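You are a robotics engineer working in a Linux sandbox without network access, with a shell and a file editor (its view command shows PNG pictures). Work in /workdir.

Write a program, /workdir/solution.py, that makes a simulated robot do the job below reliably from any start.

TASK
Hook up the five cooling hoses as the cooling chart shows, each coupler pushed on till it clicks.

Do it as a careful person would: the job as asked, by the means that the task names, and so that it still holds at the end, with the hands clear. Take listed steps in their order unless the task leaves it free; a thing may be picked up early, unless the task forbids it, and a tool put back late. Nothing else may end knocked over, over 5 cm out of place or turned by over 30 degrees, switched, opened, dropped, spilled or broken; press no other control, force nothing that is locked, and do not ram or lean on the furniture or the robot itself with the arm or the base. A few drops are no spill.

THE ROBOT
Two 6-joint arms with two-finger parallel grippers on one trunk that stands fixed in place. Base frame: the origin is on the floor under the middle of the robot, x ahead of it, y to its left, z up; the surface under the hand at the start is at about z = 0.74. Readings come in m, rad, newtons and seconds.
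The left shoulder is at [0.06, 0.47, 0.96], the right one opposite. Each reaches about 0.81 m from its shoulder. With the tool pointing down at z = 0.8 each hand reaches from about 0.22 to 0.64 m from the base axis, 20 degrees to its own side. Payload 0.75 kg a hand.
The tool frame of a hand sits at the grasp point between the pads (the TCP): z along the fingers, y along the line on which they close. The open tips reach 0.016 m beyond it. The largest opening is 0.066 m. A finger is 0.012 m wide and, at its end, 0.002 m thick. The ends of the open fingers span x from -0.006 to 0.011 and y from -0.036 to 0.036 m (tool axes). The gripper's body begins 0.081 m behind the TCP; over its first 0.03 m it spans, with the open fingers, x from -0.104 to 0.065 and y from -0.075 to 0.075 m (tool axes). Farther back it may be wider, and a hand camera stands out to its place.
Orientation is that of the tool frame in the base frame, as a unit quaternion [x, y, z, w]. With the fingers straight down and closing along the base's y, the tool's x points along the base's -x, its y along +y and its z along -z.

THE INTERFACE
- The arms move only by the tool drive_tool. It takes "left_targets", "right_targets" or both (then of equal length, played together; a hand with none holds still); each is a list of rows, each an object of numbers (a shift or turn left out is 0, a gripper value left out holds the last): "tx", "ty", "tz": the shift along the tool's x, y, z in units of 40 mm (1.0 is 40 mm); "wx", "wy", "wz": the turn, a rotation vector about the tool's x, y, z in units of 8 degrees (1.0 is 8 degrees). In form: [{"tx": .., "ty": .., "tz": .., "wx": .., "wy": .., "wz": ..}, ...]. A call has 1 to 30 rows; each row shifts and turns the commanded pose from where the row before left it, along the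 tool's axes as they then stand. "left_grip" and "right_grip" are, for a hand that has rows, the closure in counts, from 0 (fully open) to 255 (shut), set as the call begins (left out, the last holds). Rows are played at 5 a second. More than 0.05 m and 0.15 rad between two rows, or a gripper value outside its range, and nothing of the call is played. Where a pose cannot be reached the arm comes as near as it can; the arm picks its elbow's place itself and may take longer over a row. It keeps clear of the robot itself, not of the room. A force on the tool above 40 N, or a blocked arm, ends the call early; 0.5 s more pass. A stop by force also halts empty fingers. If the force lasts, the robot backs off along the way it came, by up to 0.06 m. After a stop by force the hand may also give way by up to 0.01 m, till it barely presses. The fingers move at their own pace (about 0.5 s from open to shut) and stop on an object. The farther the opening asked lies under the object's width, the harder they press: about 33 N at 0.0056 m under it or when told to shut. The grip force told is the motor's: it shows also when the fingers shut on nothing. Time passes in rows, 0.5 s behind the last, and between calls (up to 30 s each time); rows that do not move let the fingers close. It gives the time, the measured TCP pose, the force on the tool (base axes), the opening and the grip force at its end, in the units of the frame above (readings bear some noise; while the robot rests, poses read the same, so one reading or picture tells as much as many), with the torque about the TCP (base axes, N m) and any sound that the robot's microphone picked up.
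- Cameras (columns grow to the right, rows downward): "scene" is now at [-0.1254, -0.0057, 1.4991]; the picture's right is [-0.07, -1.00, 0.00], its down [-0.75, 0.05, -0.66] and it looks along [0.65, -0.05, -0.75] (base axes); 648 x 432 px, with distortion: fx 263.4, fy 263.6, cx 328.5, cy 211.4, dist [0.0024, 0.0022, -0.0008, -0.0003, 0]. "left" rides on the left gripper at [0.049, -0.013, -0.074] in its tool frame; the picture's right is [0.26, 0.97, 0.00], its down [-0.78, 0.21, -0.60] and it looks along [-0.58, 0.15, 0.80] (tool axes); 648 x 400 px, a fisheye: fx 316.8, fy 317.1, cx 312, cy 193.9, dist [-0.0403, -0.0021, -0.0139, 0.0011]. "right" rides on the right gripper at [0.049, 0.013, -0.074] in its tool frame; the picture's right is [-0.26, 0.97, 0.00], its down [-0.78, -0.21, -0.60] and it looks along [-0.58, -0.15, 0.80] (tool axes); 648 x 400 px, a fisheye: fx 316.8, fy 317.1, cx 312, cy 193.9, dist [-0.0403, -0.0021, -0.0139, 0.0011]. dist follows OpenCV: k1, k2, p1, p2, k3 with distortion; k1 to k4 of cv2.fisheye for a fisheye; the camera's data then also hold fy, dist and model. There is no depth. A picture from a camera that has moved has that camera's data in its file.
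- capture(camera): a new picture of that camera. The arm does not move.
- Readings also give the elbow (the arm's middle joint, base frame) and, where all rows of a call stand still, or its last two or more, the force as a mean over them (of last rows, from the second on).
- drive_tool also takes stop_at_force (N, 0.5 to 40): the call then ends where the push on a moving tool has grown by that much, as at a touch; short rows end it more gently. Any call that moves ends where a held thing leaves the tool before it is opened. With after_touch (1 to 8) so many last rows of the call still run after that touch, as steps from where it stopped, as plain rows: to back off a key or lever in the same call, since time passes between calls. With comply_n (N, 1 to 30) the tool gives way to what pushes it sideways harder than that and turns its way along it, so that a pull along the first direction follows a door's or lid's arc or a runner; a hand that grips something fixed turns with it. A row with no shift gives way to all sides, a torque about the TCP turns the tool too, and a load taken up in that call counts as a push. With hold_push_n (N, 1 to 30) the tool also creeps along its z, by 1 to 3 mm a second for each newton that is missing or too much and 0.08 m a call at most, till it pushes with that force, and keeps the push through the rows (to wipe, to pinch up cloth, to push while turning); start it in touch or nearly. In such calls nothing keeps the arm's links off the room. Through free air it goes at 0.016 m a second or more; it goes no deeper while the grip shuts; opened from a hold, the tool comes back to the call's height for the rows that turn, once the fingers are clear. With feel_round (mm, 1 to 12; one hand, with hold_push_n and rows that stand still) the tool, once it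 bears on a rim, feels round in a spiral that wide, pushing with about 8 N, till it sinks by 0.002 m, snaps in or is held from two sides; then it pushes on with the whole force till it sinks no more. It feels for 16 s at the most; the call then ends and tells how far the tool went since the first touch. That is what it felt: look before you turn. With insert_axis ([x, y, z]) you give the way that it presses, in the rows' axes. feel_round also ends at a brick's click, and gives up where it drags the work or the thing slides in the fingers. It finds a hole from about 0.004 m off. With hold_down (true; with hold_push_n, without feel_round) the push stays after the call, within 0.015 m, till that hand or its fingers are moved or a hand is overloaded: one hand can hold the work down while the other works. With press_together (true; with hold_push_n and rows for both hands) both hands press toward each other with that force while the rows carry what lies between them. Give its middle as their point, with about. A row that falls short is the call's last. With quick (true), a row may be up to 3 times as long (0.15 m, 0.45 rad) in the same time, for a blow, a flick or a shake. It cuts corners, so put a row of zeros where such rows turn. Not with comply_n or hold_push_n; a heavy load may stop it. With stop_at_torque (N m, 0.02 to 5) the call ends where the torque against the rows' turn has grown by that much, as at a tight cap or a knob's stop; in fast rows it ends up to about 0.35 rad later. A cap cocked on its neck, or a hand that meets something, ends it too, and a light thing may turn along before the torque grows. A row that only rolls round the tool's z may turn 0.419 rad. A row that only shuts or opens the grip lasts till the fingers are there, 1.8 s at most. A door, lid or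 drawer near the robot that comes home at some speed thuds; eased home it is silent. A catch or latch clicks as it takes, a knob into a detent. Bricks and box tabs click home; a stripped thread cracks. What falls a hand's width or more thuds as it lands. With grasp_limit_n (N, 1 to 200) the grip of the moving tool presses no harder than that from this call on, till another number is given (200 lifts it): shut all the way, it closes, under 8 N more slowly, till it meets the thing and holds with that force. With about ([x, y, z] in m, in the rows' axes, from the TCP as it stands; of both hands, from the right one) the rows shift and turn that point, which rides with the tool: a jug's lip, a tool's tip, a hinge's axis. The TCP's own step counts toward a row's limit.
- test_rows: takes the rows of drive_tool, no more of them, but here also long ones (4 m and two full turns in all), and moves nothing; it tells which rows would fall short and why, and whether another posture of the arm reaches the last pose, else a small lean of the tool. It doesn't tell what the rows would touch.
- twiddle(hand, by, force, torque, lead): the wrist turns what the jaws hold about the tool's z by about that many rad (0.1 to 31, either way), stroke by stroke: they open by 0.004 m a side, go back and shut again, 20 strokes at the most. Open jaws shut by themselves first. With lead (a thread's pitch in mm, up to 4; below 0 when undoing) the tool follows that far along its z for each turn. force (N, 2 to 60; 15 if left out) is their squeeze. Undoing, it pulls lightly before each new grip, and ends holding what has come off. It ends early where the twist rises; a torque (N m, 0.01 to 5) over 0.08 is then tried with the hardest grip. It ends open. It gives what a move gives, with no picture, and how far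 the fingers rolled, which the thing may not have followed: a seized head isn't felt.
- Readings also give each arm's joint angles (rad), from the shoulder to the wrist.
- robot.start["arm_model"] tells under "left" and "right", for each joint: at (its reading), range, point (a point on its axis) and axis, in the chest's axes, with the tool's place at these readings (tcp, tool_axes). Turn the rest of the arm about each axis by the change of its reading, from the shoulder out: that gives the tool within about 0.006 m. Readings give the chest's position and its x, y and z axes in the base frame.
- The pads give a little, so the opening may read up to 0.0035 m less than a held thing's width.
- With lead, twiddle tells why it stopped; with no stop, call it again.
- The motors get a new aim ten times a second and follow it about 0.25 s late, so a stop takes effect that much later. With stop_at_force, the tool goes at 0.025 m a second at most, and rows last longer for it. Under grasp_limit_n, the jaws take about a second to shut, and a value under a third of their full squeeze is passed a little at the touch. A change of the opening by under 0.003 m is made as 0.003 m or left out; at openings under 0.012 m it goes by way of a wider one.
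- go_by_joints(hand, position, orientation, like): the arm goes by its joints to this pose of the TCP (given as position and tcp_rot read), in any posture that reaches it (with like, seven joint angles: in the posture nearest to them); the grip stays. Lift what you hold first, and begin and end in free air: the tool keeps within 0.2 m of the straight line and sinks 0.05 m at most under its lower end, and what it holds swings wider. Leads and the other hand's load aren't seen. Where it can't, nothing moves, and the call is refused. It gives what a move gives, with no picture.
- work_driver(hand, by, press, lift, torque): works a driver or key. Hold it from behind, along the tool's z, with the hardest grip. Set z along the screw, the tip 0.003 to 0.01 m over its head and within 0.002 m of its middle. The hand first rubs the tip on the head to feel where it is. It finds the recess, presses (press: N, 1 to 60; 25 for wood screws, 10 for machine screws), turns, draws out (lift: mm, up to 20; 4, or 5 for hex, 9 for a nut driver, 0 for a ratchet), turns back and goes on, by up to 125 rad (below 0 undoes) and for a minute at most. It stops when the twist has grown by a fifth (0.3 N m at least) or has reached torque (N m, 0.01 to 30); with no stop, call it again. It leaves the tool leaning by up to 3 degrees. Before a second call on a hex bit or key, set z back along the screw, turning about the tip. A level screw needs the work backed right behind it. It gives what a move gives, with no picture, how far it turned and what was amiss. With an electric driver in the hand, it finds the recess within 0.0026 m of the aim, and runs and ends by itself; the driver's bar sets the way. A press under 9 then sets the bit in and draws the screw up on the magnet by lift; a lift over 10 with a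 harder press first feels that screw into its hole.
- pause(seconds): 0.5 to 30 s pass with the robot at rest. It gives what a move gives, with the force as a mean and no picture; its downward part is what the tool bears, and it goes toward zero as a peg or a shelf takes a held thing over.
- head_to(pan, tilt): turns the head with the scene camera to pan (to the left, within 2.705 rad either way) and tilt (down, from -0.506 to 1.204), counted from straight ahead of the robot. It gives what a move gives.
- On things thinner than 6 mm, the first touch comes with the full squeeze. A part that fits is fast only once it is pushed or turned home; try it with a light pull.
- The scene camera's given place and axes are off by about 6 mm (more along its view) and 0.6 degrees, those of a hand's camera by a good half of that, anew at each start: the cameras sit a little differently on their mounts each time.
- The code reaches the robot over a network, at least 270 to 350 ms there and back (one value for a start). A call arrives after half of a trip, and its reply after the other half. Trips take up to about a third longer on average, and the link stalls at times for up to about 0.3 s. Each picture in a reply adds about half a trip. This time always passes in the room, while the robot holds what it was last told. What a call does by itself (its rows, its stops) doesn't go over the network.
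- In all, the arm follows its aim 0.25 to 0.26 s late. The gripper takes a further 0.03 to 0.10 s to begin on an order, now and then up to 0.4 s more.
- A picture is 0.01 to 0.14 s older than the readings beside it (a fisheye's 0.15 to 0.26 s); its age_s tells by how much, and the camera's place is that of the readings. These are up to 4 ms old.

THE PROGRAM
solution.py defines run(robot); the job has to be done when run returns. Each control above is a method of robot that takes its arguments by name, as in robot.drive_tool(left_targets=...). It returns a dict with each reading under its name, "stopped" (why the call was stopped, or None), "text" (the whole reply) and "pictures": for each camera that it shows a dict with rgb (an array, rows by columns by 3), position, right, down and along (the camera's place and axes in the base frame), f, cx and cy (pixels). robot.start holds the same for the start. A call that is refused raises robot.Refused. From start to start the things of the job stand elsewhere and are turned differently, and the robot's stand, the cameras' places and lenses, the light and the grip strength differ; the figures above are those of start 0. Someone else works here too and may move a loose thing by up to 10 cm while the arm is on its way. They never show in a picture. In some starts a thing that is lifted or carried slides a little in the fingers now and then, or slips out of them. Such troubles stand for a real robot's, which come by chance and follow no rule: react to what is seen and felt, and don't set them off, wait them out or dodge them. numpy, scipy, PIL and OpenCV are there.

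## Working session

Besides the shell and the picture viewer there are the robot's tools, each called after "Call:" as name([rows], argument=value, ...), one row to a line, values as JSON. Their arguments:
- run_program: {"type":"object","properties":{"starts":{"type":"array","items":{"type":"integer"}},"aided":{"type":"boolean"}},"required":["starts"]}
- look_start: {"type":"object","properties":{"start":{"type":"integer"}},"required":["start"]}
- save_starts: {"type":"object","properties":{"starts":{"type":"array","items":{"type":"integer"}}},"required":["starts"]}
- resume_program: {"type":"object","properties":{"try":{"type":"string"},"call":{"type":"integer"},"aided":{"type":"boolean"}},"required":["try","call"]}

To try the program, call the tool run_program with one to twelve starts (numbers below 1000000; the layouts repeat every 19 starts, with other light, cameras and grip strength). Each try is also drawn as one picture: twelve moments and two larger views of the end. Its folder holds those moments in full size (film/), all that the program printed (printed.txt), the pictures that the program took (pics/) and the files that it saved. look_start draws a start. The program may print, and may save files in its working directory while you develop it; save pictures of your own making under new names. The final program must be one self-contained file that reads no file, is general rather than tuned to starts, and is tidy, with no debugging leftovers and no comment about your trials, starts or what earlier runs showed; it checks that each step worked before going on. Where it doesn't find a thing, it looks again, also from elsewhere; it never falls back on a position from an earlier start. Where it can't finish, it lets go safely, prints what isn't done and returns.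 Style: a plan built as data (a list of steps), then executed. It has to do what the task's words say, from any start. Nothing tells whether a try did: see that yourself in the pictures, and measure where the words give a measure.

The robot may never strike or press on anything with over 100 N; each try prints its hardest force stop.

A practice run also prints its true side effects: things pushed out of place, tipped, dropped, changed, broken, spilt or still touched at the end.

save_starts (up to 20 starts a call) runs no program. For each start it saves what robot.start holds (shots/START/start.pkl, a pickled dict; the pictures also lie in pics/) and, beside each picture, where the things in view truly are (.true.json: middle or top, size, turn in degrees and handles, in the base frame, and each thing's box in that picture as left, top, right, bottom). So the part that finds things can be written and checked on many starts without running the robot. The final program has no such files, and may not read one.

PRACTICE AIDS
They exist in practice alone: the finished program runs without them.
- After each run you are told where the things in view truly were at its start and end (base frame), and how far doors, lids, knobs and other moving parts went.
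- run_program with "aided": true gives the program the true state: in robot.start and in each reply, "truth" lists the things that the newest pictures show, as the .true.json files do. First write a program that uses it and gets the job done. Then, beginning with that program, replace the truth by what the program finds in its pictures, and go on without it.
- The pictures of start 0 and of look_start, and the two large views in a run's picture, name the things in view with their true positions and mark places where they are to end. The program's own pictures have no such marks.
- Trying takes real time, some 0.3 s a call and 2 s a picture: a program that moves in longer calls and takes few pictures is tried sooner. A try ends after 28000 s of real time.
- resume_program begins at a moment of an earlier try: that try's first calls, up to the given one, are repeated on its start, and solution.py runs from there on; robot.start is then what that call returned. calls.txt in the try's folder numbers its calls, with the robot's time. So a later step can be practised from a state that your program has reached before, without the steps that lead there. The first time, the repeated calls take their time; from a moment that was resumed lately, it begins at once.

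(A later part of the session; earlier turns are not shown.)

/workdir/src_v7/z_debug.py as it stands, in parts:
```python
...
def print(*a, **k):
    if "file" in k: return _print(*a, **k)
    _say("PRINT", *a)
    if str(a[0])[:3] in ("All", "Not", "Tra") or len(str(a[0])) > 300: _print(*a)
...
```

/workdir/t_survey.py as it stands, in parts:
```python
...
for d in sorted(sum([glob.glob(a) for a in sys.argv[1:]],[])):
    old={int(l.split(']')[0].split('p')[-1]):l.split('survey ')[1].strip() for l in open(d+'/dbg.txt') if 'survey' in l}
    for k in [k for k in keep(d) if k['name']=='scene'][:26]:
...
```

Call:
run_program(starts=[135,137,138,139,140,141,142,143,144,145,146,147])

```text
start 135: the program ran to its end; ended at 858 s after 423 calls; force stops 0; side effects: none; picture: runs/037_start135/film.png
truly, at the start (base frame, m): blue hose middle [0.323, 0.318, 0.746]; blue hose coupler middle [0.449, 0.319, 0.75], turned -115.0 degrees; blue hose coupler middle [0.404, 0.221, 0.75], turned -115.0 degrees; blue hose middle [0.327, -0.02, 0.749]; blue hose coupler middle [0.446, -0.014, 0.75], turned -113.0 degrees; blue hose coupler middle [0.427, -0.09, 0.75], turned -102.0 degrees; black hose middle [0.337, -0.364, 0.746]; black hose coupler middle [0.458, -0.33, 0.75], turned -99.0 degrees; black hose coupler middle [0.44, -0.436, 0.75], turned -99.0 degrees; red hose middle [0.358, -0.006, 0.746]; red hose coupler middle [0.466, 0.058, 0.75], turned -84.0 degrees; red hose coupler middle [0.477, -0.049, 0.75], turned -84.0 degrees; red hose middle [0.378, -0.179, 0.746]; red hose coupler middle [0.504, -0.173, 0.75], turned -113.0 degrees; red hose coupler middle [0.463, -0.272, 0.75], turned -113.0 degrees
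truly, at the end (base frame, m): blue hose middle [0.427, 0.099, 0.769]; blue hose coupler middle [0.526, 0.225, 0.785], turned -90.0 degrees; blue hose coupler middle [0.526, -0.025, 0.785], turned -91.0 degrees; blue hose middle [0.412, 0.127, 0.773]; blue hose coupler middle [0.526, 0.175, 0.785], turned -90.0 degrees; blue hose coupler middle [0.526, 0.075, 0.785], turned -90.0 degrees; black hose middle [0.416, -0.049, 0.763]; black hose coupler middle [0.526, 0.025, 0.785], turned -90.0 degrees; black hose coupler middle [0.526, -0.125, 0.785], turned -90.0 degrees; red hose middle [0.414, -0.225, 0.765]; red hose coupler middle [0.526, -0.175, 0.786], turned -90.0 degrees; red hose coupler middle [0.526, -0.275, 0.784], turned -90.0 degrees; red hose middle [0.425, -0.2, 0.775]; red hose coupler middle [0.525, -0.075, 0.786], turned -89.0 degrees; red hose coupler middle [0.526, -0.325, 0.786], turned -91.0 degrees
All five hoses are hooked up as the chart shows.

start 137: the program ran to its end; ended at 801 s after 419 calls; force stops 0; side effects: none; picture: runs/037_start137/film.png
truly, at the start (base frame, m): blue hose middle [0.307, 0.284, 0.746]; blue hose coupler middle [0.385, 0.383, 0.75], turned -63.0 degrees; blue hose coupler middle [0.434, 0.287, 0.75], turned -63.0 degrees; blue hose middle [0.293, -0.093, 0.749]; blue hose coupler middle [0.403, -0.033, 0.75], turned -86.0 degrees; blue hose coupler middle [0.411, -0.14, 0.75], turned -87.0 degrees; black hose middle [0.333, -0.359, 0.746]; black hose coupler middle [0.437, -0.287, 0.75], turned -81.0 degrees; black hose coupler middle [0.454, -0.394, 0.75], turned -81.0 degrees; red hose middle [0.304, 0.089, 0.746]; red hose coupler middle [0.389, 0.183, 0.75], turned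 -67.0 degrees; red hose coupler middle [0.431, 0.083, 0.75], turned -67.0 degrees; red hose middle [0.307, -0.165, 0.746]; red hose coupler middle [0.409, -0.09, 0.75], turned -79.0 degrees; red hose coupler middle [0.429, -0.196, 0.75], turned -79.0 degrees
truly, at the end (base frame, m): blue hose middle [0.377, 0.149, 0.768]; blue hose coupler middle [0.476, 0.274, 0.785], turned -88.0 degrees; blue hose coupler middle [0.476, 0.025, 0.785], turned -90.0 degrees; blue hose middle [0.362, 0.177, 0.772]; blue hose coupler middle [0.476, 0.225, 0.785], turned -90.0 degrees; blue hose coupler middle [0.476, 0.125, 0.785], turned -90.0 degrees; black hose middle [0.366, 0.0, 0.765]; black hose coupler middle [0.476, 0.075, 0.785], turned -91.0 degrees; black hose coupler middle [0.476, -0.075, 0.785], turned -89.0 degrees; red hose middle [0.363, -0.177, 0.769]; red hose coupler middle [0.476, -0.125, 0.785], turned -90.0 degrees; red hose coupler middle [0.476, -0.225, 0.785], turned -89.0 degrees; red hose middle [0.377, -0.149, 0.765]; red hose coupler middle [0.476, -0.025, 0.785], turned -89.0 degrees; red hose coupler middle [0.476, -0.275, 0.785], turned -90.0 degrees
All five hoses are hooked up as the chart shows.

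start 138: the program ran to its end; ended at 882 s after 429 calls; force stops 0; side effects: none; picture: runs/037_start138/film.png
truly, at the start (base frame, m): blue hose middle [0.411, 0.326, 0.746]; blue hose coupler middle [0.537, 0.307, 0.75], turned -124.0 degrees; blue hose coupler middle [0.477, 0.217, 0.75], turned -124.0 degrees; blue hose middle [0.37, -0.109, 0.746]; blue hose coupler middle [0.497, -0.093, 0.75], turned -109.0 degrees; blue hose coupler middle [0.461, -0.195, 0.75], turned -107.0 degrees; black hose middle [0.283, -0.32, 0.746]; black hose coupler middle [0.408, -0.303, 0.75], turned -107.0 degrees; black hose coupler middle [0.376, -0.406, 0.75], turned -107.0 degrees; red hose middle [0.313, 0.094, 0.746]; red hose coupler middle [0.423, 0.157, 0.75], turned -86.0 degrees; red hose coupler middle [0.431, 0.049, 0.75], turned -86.0 degrees; red hose middle [0.322, -0.174, 0.749]; red hose coupler middle [0.445, -0.143, 0.75], turned -101.0 degrees; red hose coupler middle [0.423, -0.249, 0.75], turned -102.0 degrees
truly, at the end (base frame, m): blue hose middle [0.425, 0.101, 0.777]; blue hose coupler middle [0.526, 0.225, 0.785], turned -90.0 degrees; blue hose coupler middle [0.525, -0.024, 0.786], turned -91.0 degrees; blue hose middle [0.414, 0.124, 0.766]; blue hose coupler middle [0.526, 0.175, 0.785], turned -90.0 degrees; blue hose coupler middle [0.526, 0.075, 0.785], turned -90.0 degrees; black hose middle [0.416, -0.049, 0.766]; black hose coupler middle [0.526, 0.025, 0.785], turned -91.0 degrees; black hose coupler middle [0.526, -0.125, 0.785], turned -90.0 degrees; red hose middle [0.425, -0.201, 0.775]; red hose coupler middle [0.526, -0.075, 0.785], turned -90.0 degrees; red hose coupler middle [0.526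, -0.325, 0.785], turned -90.0 degrees; red hose middle [0.414, -0.224, 0.765]; red hose coupler middle [0.526, -0.175, 0.785], turned -90.0 degrees; red hose coupler middle [0.526, -0.275, 0.785], turned -90.0 degrees
All five hoses are hooked up as the chart shows.

start 139: the program ran to its end; ended at 903 s after 446 calls; force stops 0; side effects: none; picture: runs/037_start139/film.png
truly, at the start (base frame, m): blue hose middle [0.263, 0.192, 0.749]; blue hose coupler middle [0.375, 0.248, 0.75], turned -86.0 degrees; blue hose coupler middle [0.38, 0.154, 0.751], turned -84.0 degrees; blue hose middle [0.357, -0.083, 0.75]; blue hose coupler middle [0.447, 0.001, 0.75], turned -75.0 degrees; blue hose coupler middle [0.486, -0.1, 0.75], turned -74.0 degrees; black hose middle [0.365, -0.391, 0.746]; black hose coupler middle [0.458, -0.305, 0.75], turned -72.0 degrees; black hose coupler middle [0.491, -0.408, 0.75], turned -72.0 degrees; red hose middle [0.359, 0.175, 0.746]; red hose coupler middle [0.482, 0.205, 0.75], turned -102.0 degrees; red hose coupler middle [0.459, 0.099, 0.75], turned -100.0 degrees; red hose middle [0.368, -0.093, 0.746]; red hose coupler middle [0.494, -0.046, 0.75], turned -91.0 degrees; red hose coupler middle [0.468, -0.16, 0.75], turned -93.0 degrees
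truly, at the end (base frame, m): blue hose middle [0.426, 0.099, 0.77]; blue hose coupler middle [0.526, 0.225, 0.785], turned -89.0 degrees; blue hose coupler middle [0.526, -0.025, 0.785], turned -91.0 degrees; blue hose middle [0.412, 0.127, 0.774]; blue hose coupler middle [0.526, 0.175, 0.785], turned -89.0 degrees; blue hose coupler middle [0.526, 0.075, 0.785], turned -90.0 degrees; black hose middle [0.416, -0.05, 0.764]; black hose coupler middle [0.526, 0.025, 0.785], turned -90.0 degrees; black hose coupler middle [0.526, -0.125, 0.785], turned -90.0 degrees; red hose middle [0.425, -0.2, 0.775]; red hose coupler middle [0.526, -0.075, 0.785], turned -90.0 degrees; red hose coupler middle [0.526, -0.325, 0.785], turned -91.0 degrees; red hose middle [0.414, -0.224, 0.765]; red hose coupler middle [0.526, -0.175, 0.785], turned -90.0 degrees; red hose coupler middle [0.526, -0.275, 0.785], turned -89.0 degrees
All five hoses are hooked up as the chart shows.

start 140: the program ran to its end; ended at 857 s after 420 calls; force stops 0; side effects: none; picture: runs/037_start140/film.png
truly, at the start (base frame, m): blue hose middle [0.433, 0.334, 0.746]; blue hose coupler middle [0.559, 0.329, 0.75], turned -117.0 degrees; blue hose coupler middle [0.509, 0.233, 0.75], turned -117.0 degrees; blue hose middle [0.396, -0.18, 0.746]; blue hose coupler middle [0.513, -0.133, 0.75], turned -94.0 degrees; blue hose coupler middle [0.507, -0.241, 0.75], turned -94.0 degrees; black hose middle [0.328, -0.327, 0.746]; black hose coupler middle [0.433, -0.257, 0.75], turned -82.0 degrees; black hose coupler middle [0.449, -0.364, 0.75], turned -82.0 degrees; red hose middle [0.375, 0.0, 0.746]; red hose coupler middle [0.449, 0.102, 0.75], turned -61.0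 degrees; red hose coupler middle [0.501, 0.007, 0.75], turned -61.0 degrees; red hose middle [0.286, -0.141, 0.749]; red hose coupler middle [0.398, -0.106, 0.75], turned -102.0 degrees; red hose coupler middle [0.4, -0.2, 0.751], turned -95.0 degrees
truly, at the end (base frame, m): blue hose middle [0.413, 0.076, 0.767]; blue hose coupler middle [0.526, 0.125, 0.785], turned -90.0 degrees; blue hose coupler middle [0.526, 0.025, 0.785], turned -90.0 degrees; blue hose middle [0.428, 0.05, 0.764]; blue hose coupler middle [0.526, 0.175, 0.785], turned -90.0 degrees; blue hose coupler middle [0.526, -0.075, 0.785], turned -91.0 degrees; black hose middle [0.416, -0.099, 0.765]; black hose coupler middle [0.526, -0.025, 0.785], turned -90.0 degrees; black hose coupler middle [0.526, -0.175, 0.785], turned -90.0 degrees; red hose middle [0.412, -0.278, 0.774]; red hose coupler middle [0.526, -0.225, 0.786], turned -89.0 degrees; red hose coupler middle [0.526, -0.325, 0.785], turned -89.0 degrees; red hose middle [0.426, -0.249, 0.771]; red hose coupler middle [0.526, -0.125, 0.785], turned -89.0 degrees; red hose coupler middle [0.526, -0.375, 0.785], turned -91.0 degrees
All five hoses are hooked up as the chart shows.

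start 141: the program ran to its end; ended at 1036 s after 504 calls; force stops 0; side effects: none; picture: runs/037_start141/film.png
truly, at the start (base frame, m): blue hose middle [0.4, 0.4, 0.746]; blue hose coupler middle [0.515, 0.453, 0.75], turned -91.0 degrees; blue hose coupler middle [0.514, 0.345, 0.75], turned -91.0 degrees; blue hose middle [0.398, 0.052, 0.746]; blue hose coupler middle [0.51, 0.112, 0.75], turned -87.0 degrees; blue hose coupler middle [0.515, 0.004, 0.75], turned -87.0 degrees; black hose middle [0.38, -0.164, 0.746]; black hose coupler middle [0.498, -0.112, 0.75], turned -90.0 degrees; black hose coupler middle [0.491, -0.219, 0.75], turned -91.0 degrees; red hose middle [0.377, 0.232, 0.746]; red hose coupler middle [0.49, 0.288, 0.75], turned -89.0 degrees; red hose coupler middle [0.492, 0.18, 0.75], turned -89.0 degrees; red hose middle [0.372, -0.151, 0.749]; red hose coupler middle [0.453, -0.061, 0.75], turned -69.0 degrees; red hose coupler middle [0.503, -0.155, 0.75], turned -70.0 degrees
truly, at the end (base frame, m): blue hose middle [0.426, 0.199, 0.772]; blue hose coupler middle [0.526, 0.325, 0.785], turned -88.0 degrees; blue hose coupler middle [0.526, 0.076, 0.785], turned -91.0 degrees; blue hose middle [0.411, 0.226, 0.776]; blue hose coupler middle [0.525, 0.275, 0.786], turned -90.0 degrees; blue hose coupler middle [0.526, 0.175, 0.785], turned -90.0 degrees; black hose middle [0.416, 0.052, 0.764]; black hose coupler middle [0.525, 0.125, 0.785], turned -91.0 degrees; black hose coupler middle [0.526, -0.025, 0.785], turned -89.0 degrees; red hose middle [0.426, -0.099, 0.769]; red hose coupler middle [0.526, 0.025, 0.785], turned -89.0 degrees; red hose coupler middle [0.526, -0.225, 0.785], turned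 -90.0 degrees; red hose middle [0.413, -0.128, 0.772]; red hose coupler middle [0.526, -0.075, 0.785], turned -90.0 degrees; red hose coupler middle [0.526, -0.175, 0.785], turned -89.0 degrees
All five hoses are hooked up as the chart shows.

start 142: the program ran to its end; ended at 865 s after 425 calls; force stops 0; side effects: none; picture: runs/037_start142/film.png
truly, at the start (base frame, m): blue hose middle [0.364, 0.36, 0.746]; blue hose coupler middle [0.488, 0.384, 0.75], turned -104.0 degrees; blue hose coupler middle [0.462, 0.28, 0.75], turned -104.0 degrees; blue hose middle [0.291, -0.135, 0.749]; blue hose coupler middle [0.409, -0.102, 0.75], turned -100.0 degrees; blue hose coupler middle [0.4, -0.201, 0.75], turned -98.0 degrees; black hose middle [0.306, -0.371, 0.746]; black hose coupler middle [0.431, -0.355, 0.75], turned -108.0 degrees; black hose coupler middle [0.398, -0.457, 0.75], turned -108.0 degrees; red hose middle [0.326, 0.106, 0.746]; red hose coupler middle [0.435, 0.17, 0.75], turned -85.0 degrees; red hose coupler middle [0.444, 0.062, 0.75], turned -85.0 degrees; red hose middle [0.274, -0.198, 0.746]; red hose coupler middle [0.392, -0.154, 0.75], turned -95.0 degrees; red hose coupler middle [0.383, -0.262, 0.75], turned -95.0 degrees
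truly, at the end (base frame, m): blue hose middle [0.362, 0.127, 0.772]; blue hose coupler middle [0.476, 0.175, 0.785], turned -90.0 degrees; blue hose coupler middle [0.476, 0.075, 0.785], turned -89.0 degrees; blue hose middle [0.376, 0.099, 0.769]; blue hose coupler middle [0.476, 0.225, 0.785], turned -89.0 degrees; blue hose coupler middle [0.476, -0.025, 0.785], turned -90.0 degrees; black hose middle [0.366, -0.051, 0.764]; black hose coupler middle [0.476, 0.025, 0.785], turned -90.0 degrees; black hose coupler middle [0.476, -0.125, 0.785], turned -90.0 degrees; red hose middle [0.363, -0.225, 0.77]; red hose coupler middle [0.476, -0.175, 0.785], turned -91.0 degrees; red hose coupler middle [0.476, -0.275, 0.786], turned -90.0 degrees; red hose middle [0.377, -0.2, 0.765]; red hose coupler middle [0.475, -0.075, 0.785], turned -89.0 degrees; red hose coupler middle [0.476, -0.325, 0.785], turned -91.0 degrees
All five hoses are hooked up as the chart shows.

start 143: the program ran to its end; ended at 1058 s after 514 calls; force stops 0; side effects: none; picture: runs/037_start143/film.png
truly, at the start (base frame, m): blue hose middle [0.347, 0.234, 0.746]; blue hose coupler middle [0.452, 0.305, 0.75], turned -81.0 degrees; blue hose coupler middle [0.468, 0.198, 0.75], turned -81.0 degrees; blue hose middle [0.399, 0.043, 0.746]; blue hose coupler middle [0.514, 0.096, 0.75], turned -91.0 degrees; blue hose coupler middle [0.512, -0.012, 0.75], turned -91.0 degrees; black hose middle [0.442, -0.319, 0.746]; black hose coupler middle [0.565, -0.289, 0.75], turned -102.0 degrees; black hose coupler middle [0.544, -0.395, 0.75], turned -102.0 degrees; red hose middle [0.273, 0.095, 0.749]; red hose coupler middle [0.369, 0.166, 0.75], turned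 -83.0 degrees; red hose coupler middle [0.401, 0.069, 0.751], turned -80.0 degrees; red hose middle [0.377, -0.124, 0.746]; red hose coupler middle [0.494, -0.075, 0.75], turned -92.0 degrees; red hose coupler middle [0.489, -0.183, 0.75], turned -92.0 degrees
truly, at the end (base frame, m): blue hose middle [0.426, 0.2, 0.771]; blue hose coupler middle [0.526, 0.325, 0.785], turned -90.0 degrees; blue hose coupler middle [0.526, 0.075, 0.785], turned -91.0 degrees; blue hose middle [0.412, 0.227, 0.775]; blue hose coupler middle [0.526, 0.275, 0.786], turned -90.0 degrees; blue hose coupler middle [0.526, 0.175, 0.785], turned -91.0 degrees; black hose middle [0.416, 0.05, 0.764]; black hose coupler middle [0.526, 0.125, 0.785], turned -90.0 degrees; black hose coupler middle [0.526, -0.025, 0.785], turned -90.0 degrees; red hose middle [0.412, -0.127, 0.775]; red hose coupler middle [0.526, -0.075, 0.785], turned -89.0 degrees; red hose coupler middle [0.525, -0.175, 0.786], turned -90.0 degrees; red hose middle [0.426, -0.1, 0.772]; red hose coupler middle [0.526, 0.025, 0.785], turned -89.0 degrees; red hose coupler middle [0.526, -0.225, 0.785], turned -91.0 degrees
All five hoses are hooked up as the chart shows.

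start 144: the program ran to its end; ended at 1112 s after 537 calls; force stops 3, the hardest at 40 N; side effects: none; picture: runs/037_start144/film.png
truly, at the start (base frame, m): blue hose middle [0.326, 0.356, 0.746]; blue hose coupler middle [0.425, 0.434, 0.75], turned -77.0 degrees; blue hose coupler middle [0.449, 0.329, 0.75], turned -77.0 degrees; blue hose middle [0.339, 0.056, 0.746]; blue hose coupler middle [0.456, 0.103, 0.75], turned -93.0 degrees; blue hose coupler middle [0.45, -0.004, 0.75], turned -93.0 degrees; black hose middle [0.349, -0.322, 0.746]; black hose coupler middle [0.439, -0.233, 0.75], turned -71.0 degrees; black hose coupler middle [0.474, -0.336, 0.75], turned -71.0 degrees; red hose middle [0.36, 0.184, 0.746]; red hose coupler middle [0.466, 0.253, 0.75], turned -82.0 degrees; red hose coupler middle [0.481, 0.147, 0.75], turned -82.0 degrees; red hose middle [0.305, -0.073, 0.746]; red hose coupler middle [0.43, -0.054, 0.75], turned -106.0 degrees; red hose coupler middle [0.4, -0.157, 0.75], turned -106.0 degrees
truly, at the end (base frame, m): blue hose middle [0.426, 0.2, 0.77]; blue hose coupler middle [0.526, 0.325, 0.785], turned -89.0 degrees; blue hose coupler middle [0.526, 0.075, 0.785], turned -92.0 degrees; blue hose middle [0.412, 0.227, 0.773]; blue hose coupler middle [0.526, 0.275, 0.785], turned -90.0 degrees; blue hose coupler middle [0.526, 0.175, 0.786], turned -92.0 degrees; black hose middle [0.416, 0.05, 0.764]; black hose coupler middle [0.526, 0.125, 0.785], turned -90.0 degrees; black hose coupler middle [0.526, -0.024, 0.785], turned -93.0 degrees; red hose middle [0.412, -0.127, 0.776]; red hose coupler middle [0.526, -0.075, 0.786], turned -90.0 degrees; red hose coupler middle [0.526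, -0.175, 0.785], turned -90.0 degrees; red hose middle [0.426, -0.098, 0.772]; red hose coupler middle [0.526, 0.025, 0.785], turned -89.0 degrees; red hose coupler middle [0.525, -0.224, 0.785], turned -92.0 degrees
All five hoses are hooked up as the chart shows.

start 145: the program ran to its end; ended at 834 s after 422 calls; force stops 0; side effects: none; picture: runs/037_start145/film.png
truly, at the start (base frame, m): blue hose middle [0.445, 0.33, 0.746]; blue hose coupler middle [0.57, 0.31, 0.75], turned -124.0 degrees; blue hose coupler middle [0.509, 0.221, 0.75], turned -124.0 degrees; blue hose middle [0.374, -0.103, 0.75]; blue hose coupler middle [0.495, -0.1, 0.75], turned -109.0 degrees; blue hose coupler middle [0.459, -0.202, 0.75], turned -109.0 degrees; black hose middle [0.268, -0.361, 0.746]; black hose coupler middle [0.384, -0.312, 0.75], turned -92.0 degrees; black hose coupler middle [0.38, -0.42, 0.75], turned -92.0 degrees; red hose middle [0.382, 0.024, 0.746]; red hose coupler middle [0.501, 0.065, 0.75], turned -96.0 degrees; red hose coupler middle [0.489, -0.042, 0.75], turned -96.0 degrees; red hose middle [0.255, -0.081, 0.745]; red hose coupler middle [0.38, -0.063, 0.75], turned -107.0 degrees; red hose coupler middle [0.348, -0.166, 0.75], turned -107.0 degrees
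truly, at the end (base frame, m): blue hose middle [0.427, 0.099, 0.766]; blue hose coupler middle [0.526, 0.225, 0.785], turned -90.0 degrees; blue hose coupler middle [0.526, -0.024, 0.785], turned -92.0 degrees; blue hose middle [0.413, 0.138, 0.773]; blue hose coupler middle [0.526, 0.175, 0.785], turned -90.0 degrees; blue hose coupler middle [0.526, 0.075, 0.786], turned -91.0 degrees; black hose middle [0.415, -0.048, 0.768]; black hose coupler middle [0.526, 0.025, 0.785], turned -90.0 degrees; black hose coupler middle [0.526, -0.125, 0.785], turned -89.0 degrees; red hose middle [0.425, -0.2, 0.777]; red hose coupler middle [0.526, -0.075, 0.785], turned -90.0 degrees; red hose coupler middle [0.526, -0.325, 0.786], turned -91.0 degrees; red hose middle [0.413, -0.224, 0.767]; red hose coupler middle [0.526, -0.175, 0.785], turned -90.0 degrees; red hose coupler middle [0.526, -0.275, 0.786], turned -90.0 degrees
All five hoses are hooked up as the chart shows.

start 146: the program ran to its end; ended at 895 s after 454 calls; force stops 1, the hardest at 40 N; side effects: none; picture: runs/037_start146/film.png
truly, at the start (base frame, m): blue hose middle [0.292, 0.438, 0.746]; blue hose coupler middle [0.418, 0.451, 0.75], turned -110.0 degrees; blue hose coupler middle [0.381, 0.349, 0.75], turned -110.0 degrees; blue hose middle [0.311, 0.11, 0.746]; blue hose coupler middle [0.431, 0.149, 0.75], turned -97.0 degrees; blue hose coupler middle [0.417, 0.042, 0.75], turned -97.0 degrees; black hose middle [0.389, -0.214, 0.751]; black hose coupler middle [0.508, -0.234, 0.751], turned -123.0 degrees; black hose coupler middle [0.474, -0.296, 0.75], turned -109.0 degrees; red hose middle [0.27, 0.181, 0.749]; red hose coupler middle [0.391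, 0.2, 0.75], turned -106.0 degrees; red hose coupler middle [0.372, 0.109, 0.75], turned -101.0 degrees; red hose middle [0.382, -0.147, 0.746]; red hose coupler middle [0.457, -0.044, 0.75], turned -62.0 degrees; red hose coupler middle [0.507, -0.14, 0.75], turned -62.0 degrees
truly, at the end (base frame, m): blue hose middle [0.425, 0.25, 0.775]; blue hose coupler middle [0.526, 0.375, 0.786], turned -90.0 degrees; blue hose coupler middle [0.526, 0.125, 0.785], turned -90.0 degrees; blue hose middle [0.413, 0.275, 0.766]; blue hose coupler middle [0.525, 0.325, 0.786], turned -91.0 degrees; blue hose coupler middle [0.526, 0.225, 0.785], turned -90.0 degrees; black hose middle [0.416, 0.099, 0.763]; black hose coupler middle [0.526, 0.175, 0.785], turned -90.0 degrees; black hose coupler middle [0.526, 0.025, 0.785], turned -90.0 degrees; red hose middle [0.426, -0.05, 0.77]; red hose coupler middle [0.526, 0.075, 0.785], turned -89.0 degrees; red hose coupler middle [0.526, -0.175, 0.785], turned -91.0 degrees; red hose middle [0.412, -0.074, 0.773]; red hose coupler middle [0.526, -0.025, 0.785], turned -90.0 degrees; red hose coupler middle [0.525, -0.125, 0.786], turned -90.0 degrees
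All five hoses are hooked up as the chart shows.

start 147: the program ran to its end; ended at 1071 s after 522 calls; force stops 0; side effects: none; picture: runs/037_start147/film.png
truly, at the start (base frame, m): blue hose middle [0.373, 0.421, 0.746]; blue hose coupler middle [0.5, 0.418, 0.75], turned -117.0 degrees; blue hose coupler middle [0.451, 0.322, 0.75], turned -117.0 degrees; blue hose middle [0.356, 0.048, 0.746]; blue hose coupler middle [0.469, 0.105, 0.75], turned -89.0 degrees; blue hose coupler middle [0.472, -0.003, 0.75], turned -89.0 degrees; black hose middle [0.367, -0.308, 0.746]; black hose coupler middle [0.468, -0.233, 0.75], turned -79.0 degrees; black hose coupler middle [0.489, -0.339, 0.75], turned -79.0 degrees; red hose middle [0.332, 0.205, 0.746]; red hose coupler middle [0.44, 0.27, 0.75], turned -84.0 degrees; red hose coupler middle [0.451, 0.163, 0.75], turned -84.0 degrees; red hose middle [0.365, -0.113, 0.746]; red hose coupler middle [0.485, -0.075, 0.75], turned -98.0 degrees; red hose coupler middle [0.471, -0.182, 0.75], turned -98.0 degrees
truly, at the end (base frame, m): blue hose middle [0.426, 0.2, 0.77]; blue hose coupler middle [0.526, 0.325, 0.785], turned -89.0 degrees; blue hose coupler middle [0.525, 0.076, 0.785], turned -91.0 degrees; blue hose middle [0.412, 0.228, 0.773]; blue hose coupler middle [0.526, 0.275, 0.785], turned -90.0 degrees; blue hose coupler middle [0.526, 0.175, 0.785], turned -91.0 degrees; black hose middle [0.416, 0.05, 0.764]; black hose coupler middle [0.525, 0.125, 0.785], turned -90.0 degrees; black hose coupler middle [0.526, -0.025, 0.785], turned -90.0 degrees; red hose middle [0.412, -0.128, 0.775]; red hose coupler middle [0.525, -0.075, 0.786], turned -89.0 degrees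; red hose coupler middle [0.526, -0.175, 0.785], turned -90.0 degrees; red hose middle [0.426, -0.098, 0.772]; red hose coupler middle [0.526, 0.025, 0.785], turned -89.0 degrees; red hose coupler middle [0.526, -0.224, 0.785], turned -91.0 degrees
All five hoses are hooked up as the chart shows.
```

```bash
cd /workdir; grep -E "PRINT|STOPPED|pushed F|OVER|SHIFT|EMPTY|pop|thud" runs/037_start*/dbg.txt | grep -v "All five" | sed 's#runs/037_start##; s#/dbg.txt##' | cut -c1-190
python3 - <<'E'
# score statistics of held-coupler fits and rig sights during plug
import glob,re,numpy as np
held=[];rig=[]
for f in sorted(glob.glob('/workdir/runs/03[257]_start*/dbg.txt')):
    port=None;k=0
    for l in open(f):
        if 'PLUG' in l: port=l.split('PLUG ')[1][0];k=0
        elif 'survey' in l: port=None
        elif port and '  fit ' in l: k+=1;held.append((float(l.rsplit(' s',1)[1]),f[14:26],port,k,l[:22]))
        elif port and '  rig ' in l: rig.append((float(l.split()[-1]),f[14:26],port,k,l[:22]))
for name,a in (('held',held),('rig',rig)):
    a.sort();print(name,len(a),np.percentile([x[0] for x in a],[1,5,25,50]))
    for x in a[:10]: print('  ',x)
E
```

```text
139:[82 185s p15] PRINT pick: the coupler looks different from near by
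139:[220 459s p36] HEARD thud
143:[141 345s p23] HEARD thud
144:[270 599s p40] STOPPED stopped in row 5 (right hand): the force on the tool passed its limit at 40 N (the readings are from after the stop); the commanded pose is now the measured one
144:[270 599s p40]     press OVER 20 [-32.5, 1.8, -0.8] [-0.5, 0.3, 0.4] [1.2, 1.4, 3.3] 0.0109 [0. 0.]
144:[271 601s p40] STOPPED stopped in row 6 (right hand): the force on the tool passed its limit at 40 N (the readings are from after the stop); the commanded pose is now the measured one
144:[271 601s p40]     press OVER 17 [-32.4, 1.9, -1.8] [-0.6, 0.4, 0.4] [1.9, 1.4, 3.3] 0.0109 [0. 0.]
144:[277 611s p40] pushed False
144:[296 652s p41] STOPPED stopped in row 6 (right hand): the force on the tool passed its limit at 40 N (the readings are from after the stop); the commanded pose is now the measured one
144:[296 652s p41]     press OVER 14 [-27.7, -10.4, -11.7] [-0.9, 0.4, -1.3] [3.4, 4.2, 0.9] 0.0109 [ 0. -7.]
144:[301 660s p41] pushed False
146:[371 745s p54] STOPPED stopped in row 6 (right hand): the force on the tool passed its limit at 40 N (the readings are from after the stop); the commanded pose is now the measured one
146:[371 745s p54]     press OVER 20 [-28.6, 0.8, -1.4] [-0.7, 0.6, 0.5] [2.0, 1.0, 2.1] 0.0109 [4. 0.]
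147:[302 654s p46] STOPPED stopped in row 8 (left hand): the held thing left the tool; the commanded pose is now the measured one
147:[302 654s p46] PRINT pick: the coupler slipped or caught on something
held 560 [0.56 0.65 0.74 0.79]
   (0.44, '037_start137', 'C', 1, '[149 314s p25]   fit r')
   (0.49, '037_start146', 'D', 1, '[351 705s p53]   fit r')
   (0.53, '032_start113', 'D', 1, '[421 917s p65]   fit r')
   (0.54, '037_start146', 'C', 1, '[429 854s p63]   fit r')
   (0.55, '035_start115', 'D', 1, '[92 198s p17]   fit r[')
   (0.56, '032_start123', 'D', 1, '[91 211s p17]   fit r[')
   (0.56, '035_start153', 'D', 1, '[140 298s p26]   fit r')
   (0.57, '037_start137', 'D', 1, '[111 237s p20]   fit r')
   (0.58, '037_start137', 'C', 2, '[151 317s p26]   fit r')
   (0.58, '037_start138', 'C', 1, '[187 405s p30]   fit r')
rig 560 [0.5659 0.64   0.74   0.79  ]
   (0.52, '037_start145', '2', 1, '[296 608s p45]   rig [')
   (0.53, '032_start121', '2', 2, '[225 501s p36]   rig [')
   (0.53, '037_start138', '2', 1, '[259 550s p40]   rig [')
   (0.54, '037_start145', '2', 2, '[298 612s p46]   rig [')
   (0.55, '032_start116', 'B', 1, '[325 697s p46]   rig [')
   (0.56, '032_start121', '2', 1, '[223 497s p35]   rig [')
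   (0.57, '032_start116', 'A', 2, '[229 504s p36]   rig [')
   (0.57, '032_start116', 'B', 2, '[327 700s p47]   rig [')
   (0.57, '032_start119', '2', 1, '[276 616s p43]   rig [')
   (0.6, '032_start114', '5', 2, '[261 539s p43]   rig [')
```

```bash
cd /workdir; grep -B9 -A4 "thud" runs/037_start139/dbg.txt | cut -c1-170; echo; grep -B9 -A4 "thud" runs/037_start143/dbg.txt | cut -c1-170; echo; awk -F'[[ ]' '$2>=249 && $2<=325' runs/037_start144/dbg.txt | cut -c1-130
```

```text
[213 444s p35]   fit r[455.9, 106.0, 747.5] yaw-9.4 rise-0.2 roll1.5 s0.94
[214 446s p35]     move [0.5, 0.6, -0.2] [0.3, -0.1, -0.0] 0.028 [-0.3, -0.3, 0.1]
[215 446s p36]   fit r[454.9, 107.4, 746.6] yaw-9.2 rise-0.3 roll0.5 s0.81
[216 448s p36]     move [-1.4, -0.3, -0.4] [-0.1, 0.1, -0.1] 0.022 [0.7, -0.1, 0.4]
[217 450s p36]     move [-0.2, -0.1, 0.9] [-0.2, -0.1, -0.3] 0.022 [0.7, -0.1, 0.4]
[218 451s p36]     grip 255 0.0109
[219 453s p36]     move [0.8, -0.8, 0.7] [-0.2, 0.2, -0.0] 0.0109 [0.7, -0.1, 0.4]
[219 453s p36] picked gap 0.0109
[219 453s p36]   lift
[220 459s p36] HEARD thud
[220 459s p36]     move [-0.2, 1.1, 0.2] [0.0, 0.1, 0.2] 0.0109 [0.7, -0.1, 0.4]
[220 459s p36]   let_down
[221 461s p36]     move [1.3, 0.9, -0.1] [0.1, 0.2, 0.2] 0.0109 [0.7, -0.1, 0.4]
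[223 470s p36]     move [-0.5, 0.7, -1.2] [0.1, 0.2, -0.1] 0.0109 [0.7, -0.1, 0.4]

[134 330s p22]   fit k[370.0, -31.5, 744.0] yaw64.7 rise-0.8 roll-5.3 s0.90
[135 332s p22]     move [-1.0, -0.8, 0.2] [0.0, -0.2, -0.3] 0.0278 [0.5, 0.4, -0.1]
[136 332s p23]   fit k[370.1, -31.5, 744.2] yaw64.9 rise-0.6 roll-3.3 s0.82
[137 334s p23]     move [-0.4, -1.1, -1.4] [0.1, 0.1, -0.2] 0.0218 [0.8, 1.2, 0.9]
[138 335s p23]     move [-0.4, 1.7, -0.0] [0.0, -0.1, 0.1] 0.0218 [0.8, 1.2, 0.9]
[139 337s p23]     grip 255 0.0109
[140 339s p23]     move [0.5, -0.5, -0.8] [-0.4, -0.0, 0.1] 0.0109 [0.8, 1.2, 0.9]
[140 339s p23] picked gap 0.0109
[140 339s p23]   lift
[141 345s p23] HEARD thud
[141 345s p23]     move [0.0, 2.3, 0.5] [-0.5, 0.1, 0.0] 0.0109 [0.8, 1.2, 0.9]
[141 345s p23]   let_down
[142 347s p23]     move [-0.8, 0.6, 3.0] [0.1, -0.0, 0.2] 0.0109 [0.8, 1.2, 0.9]
[144 355s p23]     move [-2.0, 1.6, -1.6] [-0.3, 0.3, 0.3] 0.0109 [0.8, 1.2, 0.9]

[249 559s p38]     move [-0.1, 1.0, 1.2] [-0.0, -0.1, 0.3] 0.022 [0.1, -1.1, -0.0]
[250 560s p38]     grip 255 0.0109
[251 563s p38]     move [-1.4, -0.3, 0.3] [0.2, 0.1, 0.3] 0.0109 [0.1, -1.1, -0.0]
[251 563s p38] picked gap 0.0109
[251 563s p38] PLUG 4 right [0.68 0.35] lever 0.497
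[252 566s p38]     move [0.4, -2.7, -1.9] [-0.3, 0.3, -0.2] 0.0109 [-0.1, 0.3, 0.9]
[253 566s p39]   fit r[17.2, -0.6, -11.4] yaw-0.5 rise-1.2 roll-15.9 s0.73
[253 566s p39]   rig [-5.1, 0.8, -1.7] [0.6, 0.7, 0.3] 0.63
[254 569s p39]     move [0.5, -1.4, -1.2] [0.1, -0.0, 0.2] 0.0109 [-0.4, 1.0, 1.5]
[255 569s p40]   fit r[16.7, -0.6, -11.0] yaw-0.4 rise-1.3 roll14.8 s0.86
[255 569s p40]   rig [-0.6, -0.0, 0.0] [0.3, -0.6, -0.1] 0.7
[256 572s p40]     move [0.4, -0.1, 0.3] [-0.2, 0.1, 0.2] 0.0109 [-0.6, 1.0, 1.3]
[257 574s p40]     move [-0.5, 0.4, 0.0] [-0.2, 0.1, -0.1] 0.0109 [-0.3, 0.8, 1.3]
[258 575s p40]     move [0.1, 0.5, 1.6] [-0.1, 0.1, -0.2] 0.0109 [-0.4, 0.5, 0.4]
[259 576s p40]     move [-0.4, -1.4, -1.0] [-0.2, 0.3, -0.3] 0.0109 [-0.2, 1.3, 0.9]
[260 578s p40]     move [-0.8, 0.1, -0.3] [-0.3, 0.3, -0.2] 0.0109 [-0.2, 1.3, 0.9]
[261 579s p40]     press 0 [-40.8, -0.0, 0.9] [-0.1, 0.2, -0.3] [-10.7, -11.2, 2.3] 0.0109 [0. 0.]
[262 580s p40]     press 2 [-38.8, -0.4, 0.7] [-0.1, 0.5, -0.1] [-15.0, -12.7, 2.8] 0.0109 [0. 0.]
[263 582s p40]     press 4 [-37.4, 0.7, -0.1] [-0.2, 0.5, 0.2] [-17.9, -15.1, 4.0] 0.0109 [0. 0.]
[264 584s p40]     press 6 [-37.1, 0.9, 0.1] [-0.3, 0.5, 0.2] [-19.7, -14.9, 3.2] 0.0109 [0. 0.]
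[265 585s p40]     press 9 [-35.0, -0.0, -0.6] [-0.5, 0.2, 0.3] [-20.1, -12.7, 1.5] 0.0109 [0. 0.]
[266 588s p40]     press 12 [-33.5, 0.8, 0.1] [-0.3, 0.3, 0.2] [-12.8, -2.1, 3.9] 0.0109 [0. 0.]
[267 591s p40]     press 12 [-32.9, 1.4, -1.9] [-0.3, 0.3, 0.2] [-11.9, -3.4, 2.4] 0.0109 [0. 0.]
[268 594s p40]     press 15 [-32.0, 0.6, -2.1] [-0.4, 0.3, 0.2] [-13.6, -3.8, 1.9] 0.0109 [0. 0.]
[269 598s p40]     press 18 [-32.1, 0.9, -1.9] [-0.4, 0.4, 0.4] [-21.2, -12.9, 4.0] 0.0109 [0. 0.]
[270 599s p40] STOPPED stopped in row 5 (right hand): the force on the tool passed its limit at 40 N (the readings are from after 
[270 599s p40]     press OVER 20 [-32.5, 1.8, -0.8] [-0.5, 0.3, 0.4] [1.2, 1.4, 3.3] 0.0109 [0. 0.]
[271 601s p40] STOPPED stopped in row 6 (right hand): the force on the tool passed its limit at 40 N (the readings are from after 
[271 601s p40]     press OVER 17 [-32.4, 1.9, -1.8] [-0.6, 0.4, 0.4] [1.9, 1.4, 3.3] 0.0109 [0. 0.]
[272 603s p40]     press 6 [-32.4, 1.9, -1.8] [-0.6, 0.4, 0.4] [-19.8, -14.0, 6.8] 0.0109 [0. 0.]
[273 604s p40]     press 0 [-32.3, 1.3, -2.2] [-0.1, 0.1, -0.1] [6.6, 7.3, -0.3] 0.0109 [0. 0.]
[274 606s p40]     press -2 [-33.9, 1.1, -0.3] [-0.2, -0.3, 0.0] [14.0, 12.3, -5.2] 0.0109 [-0.  0.]
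[275 607s p40]     press -5 [-37.4, 1.4, -0.6] [0.1, -0.1, -0.1] [5.5, 2.5, -0.5] 0.0109 [-0.  0.]
[276 609s p40]     press -8 [-69.4, 19.3, -10.4] [-0.8, 1.6, 2.1] [11.0, 13.0, -4.4] 0.0109 [-0.  0.]
[277 611s p40]     move [1.2, -2.3, -4.3] [-0.4, 0.1, -0.2] 0.0109 [-0.2, 1.3, 0.9]
[277 611s p40] pushed False
[278 612s p40]     move [1.3, -3.2, -4.4] [-0.5, 0.1, -0.2] 0.0109 [-0.9, 2.9, 3.1]
[279 612s p41]   fit r[17.1, -0.5, -10.4] yaw0.1 rise3.0 roll40.8 s0.93
[279 612s p41]   rig [-0.2, 0.1, -0.3] [0.0, -0.2, 0.1] 0.72
[280 618s p41]     move [-0.1, 0.7, -2.2] [-0.4, 0.4, -0.3] 0.0109 [-0.8, 2.5, 4.5]
[281 620s p41]     move [-0.4, 1.6, -1.1] [-0.1, 0.2, -0.2] 0.0109 [-0.6, 1.6, 5.1]
[282 621s p41]     move [-1.3, 1.1, -0.6] [-0.3, 0.3, -0.1] 0.0109 [0.2, 0.9, 5.5]
[283 622s p41]     move [0.5, -0.5, 0.7] [-0.2, 0.1, -0.1] 0.0109 [-0.1, 1.2, 5.1]
[284 624s p41]     move [0.1, -0.5, -0.3] [-0.2, 0.2, -0.2] 0.0109 [-0.1, 1.2, 5.1]
[285 625s p41]     press 0 [-40.4, -1.2, -1.8] [-0.6, 0.2, -0.0] [-10.2, -9.7, 1.6] 0.0109 [0. 0.]
[286 627s p41]     press 2 [-39.4, -0.2, -1.6] [-0.6, 0.4, 0.4] [-15.4, -11.8, 4.7] 0.0109 [0. 0.]
[287 628s p41]     press 4 [-39.9, 0.6, -1.8] [-0.9, 0.3, 0.7] [-15.9, -11.6, 5.5] 0.0109 [0. 0.]
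[288 630s p41]     press 6 [-40.1, 1.3, -1.8] [-0.8, 0.4, 0.7] [-15.3, -7.4, 3.5] 0.0109 [0. 0.]
[289 631s p41]     press 9 [-39.4, 1.7, -2.5] [-0.5, 0.1, 0.7] [-7.2, 3.6, 2.0] 0.0109 [0. 0.]
[290 634s p41]     press 12 [-38.8, 1.2, -2.3] [-0.9, -0.2, 0.7] [-19.0, -8.8, 2.4] 0.0109 [0. 0.]
[291 637s p41]     press 15 [-38.9, 1.4, -2.9] [-1.0, -0.1, 0.8] [-16.5, -6.0, 2.4] 0.0109 [0. 0.]
[292 640s p41]     press 10 [-39.1, 2.2, -2.6] [-0.5, 0.3, 0.6] [-11.7, -2.2, 4.6] 0.0109 [ 0. -4.]
[293 644s p41]     press 10 [-38.8, 1.7, -2.6] [-0.7, 0.1, 0.7] [-14.7, -5.2, -1.6] 0.0109 [0. 4.]
[294 647s p41]     press 10 [-39.0, 1.8, -3.8] [-0.6, 0.3, 0.2] [-7.1, 0.4, 1.6] 0.0109 [4. 0.]
[295 650s p41]     press 10 [-38.8, 2.4, -3.3] [-0.5, 0.2, 0.6] [-19.1, -6.0, 3.8] 0.0109 [-4.  0.]
[296 652s p41] STOPPED stopped in row 6 (right hand): the force on the tool passed its limit at 40 N (the readings are from after 
[296 652s p41]     press OVER 14 [-27.7, -10.4, -11.7] [-0.9, 0.4, -1.3] [3.4, 4.2, 0.9] 0.0109 [ 0. -7.]
[297 653s p41]     press 6 [-28.1, -7.7, -8.6] [-1.8, 1.1, -0.1] [-25.8, -17.1, 2.4] 0.0109 [0. 0.]
[298 655s p41]     press 0 [-27.9, -5.9, -9.1] [-1.1, 0.8, -0.4] [3.1, 3.7, -4.3] 0.0109 [0. 0.]
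[299 656s p41]     press -2 [-33.5, -2.9, -9.2] [-1.0, 1.4, -0.3] [15.1, 13.0, -8.5] 0.0109 [-0.  0.]
[300 658s p41]     press -5 [-55.3, 13.1, -4.1] [-0.5, 1.5, 1.5] [10.8, 9.6, -5.0] 0.0109 [-0.  0.]
[301 660s p41]     move [0.4, -1.1, -0.1] [-0.3, 0.4, 0.1] 0.0109 [-0.1, 1.2, 5.1]
[301 660s p41] pushed False
[302 661s p41]     move [0.2, -1.7, 0.6] [-0.4, 0.4, 0.1] 0.0109 [-0.2, 2.1, 4.8]
[303 661s p42]   fit r[17.5, -0.5, -10.2] yaw-0.1 rise4.8 roll73.6 s0.93
[303 661s p42]   rig [-2.8, -0.6, -3.6] [-0.3, 0.5, 0.3] 0.7
[304 664s p42]     move [0.4, 0.6, 0.6] [-0.3, 0.1, -0.2] 0.0109 [-0.4, 1.7, 4.4]
[305 665s p42]     move [0.2, -0.5, -1.7] [-0.4, 0.3, -0.2] 0.0109 [-0.5, 2.1, 5.4]
[306 667s p42]     move [-1.7, -0.3, -1.2] [-0.6, 0.2, 0.3] 0.0109 [0.5, 2.3, 6.1]
[307 668s p42]     move [0.3, -0.2, -0.7] [-0.6, 0.2, 0.3] 0.0109 [0.3, 2.4, 6.6]
[308 669s p42]     move [-0.3, -0.6, 0.1] [-0.6, 0.2, 0.3] 0.0109 [0.3, 2.4, 6.6]
[309 671s p42]     press 0 [-40.2, -1.0, 1.0] [-0.6, 0.1, 0.3] [-10.7, -10.1, 2.6] 0.0109 [0. 0.]
[310 672s p42]     press 2 [-37.9, -0.1, 2.1] [-0.9, -0.0, 0.8] [-13.6, -9.4, 3.8] 0.0109 [0. 0.]
[311 674s p42]     press 4 [-37.0, 0.0, 1.1] [-1.0, 0.2, 0.7] [-17.5, -13.5, 3.6] 0.0109 [0. 0.]
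[312 676s p42]     press 6 [-34.5, -0.3, 1.2] [-0.8, 0.2, 0.5] [-19.9, -13.5, 4.6] 0.0109 [0. 0.]
[313 679s p42]     press 12 [-33.2, -0.0, 0.8] [-1.1, 0.0, 0.7] [-25.9, -15.9, 6.7] 0.0109 [0. 0.]
[314 682s p42] HEARD snap
[314 682s p42]     press 15 [-29.0, 0.7, 1.1] [-0.9, -0.4, 0.7] [-19.0, -9.9, 1.3] 0.0109 [0. 0.]
[315 684s p42]     press 6 [-28.7, 0.5, 0.9] [-1.0, -0.0, 0.8] [-23.4, -17.6, 5.9] 0.0109 [0. 0.]
[316 685s p42]     press 0 [-28.7, 0.8, 1.5] [-0.9, 0.1, 0.7] [1.2, 1.1, -0.5] 0.0109 [0. 0.]
[316 685s p42] pushed True
[317 686s p42]     grip 148 0.028
[318 688s p42]     move [-0.6, 1.6, 1.8] [-0.6, 0.4, 0.3] 0.028 [0.3, 2.4, 6.6]
[319 690s p42]     grip 0 0.0661
[320 691s p42]     move [-1.4, 2.1, 2.5] [-0.5, 0.1, 0.5] 0.0661 [0.3, 2.4, 6.6]
[322 694s p43] survey k['2','5'] r['4','D'] b[(380,492,-14),(420,600,-14)] b[(454,330,14),(428,436,14)] r[(390,-412,14),(444,-502,
[322 694s p43] MOVE 5 8.0 left pick:(454,330,14),20 lift: let_down:(445,215,24) plug:3
[323 700s p43]     move [-0.4, -2.1, -0.3] [-0.1, 0.2, -0.3] 0.035 [0.0, 0.0, 0.0]
[324 700s p44]   fit b[463.9, 333.2, 752.3] yaw13.3 rise1.1 roll1.9 s0.79
[324 700s p44]   fit b[451.3, 330.3, 750.5] yaw14.1 rise-2.0 roll12.4 s0.43
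[324 700s p44]   fit k[443.4, 327.8, 754.1] yaw14.8 rise5.4 roll42.5 s0.30
[325 702s p44]     move [-1.7, -1.1, -1.5] [0.3, 0.2, -0.4] 0.028 [0.8, 0.6, 0.7]
```

```bash
cd /workdir; grep -E "survey|MOVE" runs/037_start139/dbg.txt | awk -F'[[ ]' '$2>=200 && $2<=260' | cut -c1-260; grep -E "survey|MOVE" runs/037_start143/dbg.txt | awk -F'[[ ]' '$2>=125 && $2<=185' | cut -c1-260; ls runs/037_start139/pics | grep scene.png | tr '\n' ' '; echo; ls runs/037_start143/pics | grep scene.png | tr '\n' ' '; ls runs/037_start139/film runs/037_start143/film | tr '\n' ' '
```

```text
[211 435s p34] survey k['2','5'] r['6','C'] b[(366,308,-14),(424,388,-22)] b[(380,164,7),(374,256,0)] r[(480,212,-14),(458,106,-7)]
[211 435s p34] MOVE 2 20.4 left pick:(458,106,-7),30 lift: let_down:(390,78,18) put_down:(430,-27,0)
[232 484s p37] survey k['2','5'] r['6','C'] b[(366,308,-14),(424,388,-22)] b[(380,266,45),(430,212,59)] r[(380,54,7),(436,-24,7)]
[232 484s p37] MOVE 3 9.1 right pick:(436,-24,7),20 lift: let_down:(440,-237,13) plug:D
[132 317s p21] survey b[(374,391,-14),(422,487,-14)] b[(450,309,7),(468,201,7)] r[(434,-279,14),(378,-199,7)] r[(380,-407,14),(440,-505,14)] k[(372,-31,59),(434,-47,82)]
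[132 317s p21] MOVE 5 23.2 right pick:(372,-31,59),20 lift: let_down:(392,-129,-17) put_down:(431,-23,0)
[153 369s p24] survey b[(374,391,-14),(422,487,-14)] b[(450,309,7),(468,201,7)] r[(380,-407,14),(440,-505,14)] r[(438,-275,-7),(396,-77,29)] k[(392,-135,-7),(432,-33,-14)]
[153 369s p24] MOVE 6 18.3 left pick:(432,-33,-14),20 lift: let_down:(415,7,-20) plug:2
000_scene.png 005_scene.png 027_scene.png 056_scene.png 101_scene.png 110_scene.png 149_scene.png 191_scene.png 209_scene.png 245_scene.png 268_scene.png 306_scene.png 340_scene.png 381_scene.png 415_scene.png 454_scene.png 489_scene.png 490_scene.png 
000_scene.png 005_scene.png 027_scene.png 056_scene.png 083_scene.png 111_scene.png 137_scene.png 162_scene.png 185_scene.png 227_scene.png 263_scene.png 303_scene.png 338_scene.png 379_scene.png 413_scene.png 453_scene.png 487_scene.png 526_scene.png 560_scene.png 561_scene.png runs/037_start139/film: 00_0s.png 01_29s.png 02_87s.png 03_136s.png 04_206s.png 05_272s.png 06_414s.png 07_540s.png 08_655s.png 09_740s.png 10_887s.png 11_903s.png  runs/037_start143/film: 00_0s.png 01_37s.png 02_94s.png 03_170s.png 04_264s.png 05_369s.png 06_504s.png 07_621s.png 08_734s.png 09_869s.png 10_1000s.png 11_1058s.png 
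```

```bash
cd /workdir; python3 - <<'E'
import cv2,numpy as np
rows=[]
for s,ns in ((139,('209','245','268')),(143,('137','162','185'))):
    row=[]
    for n in ns:
        im=cv2.imread(f'runs/037_start{s}/pics/{n}_scene.png')
        c=cv2.resize(im[130:320,90:560],None,fx=1.15,fy=1.15,interpolation=cv2.INTER_CUBIC)
        cv2.putText(c,f'{s} {n}',(5,22),0,0.7,(0,255,255),2);row.append(c)
    rows.append(np.hstack(row))
cv2.imwrite('v/m.png',np.vstack(rows))
E
```

```text
(no output)
```

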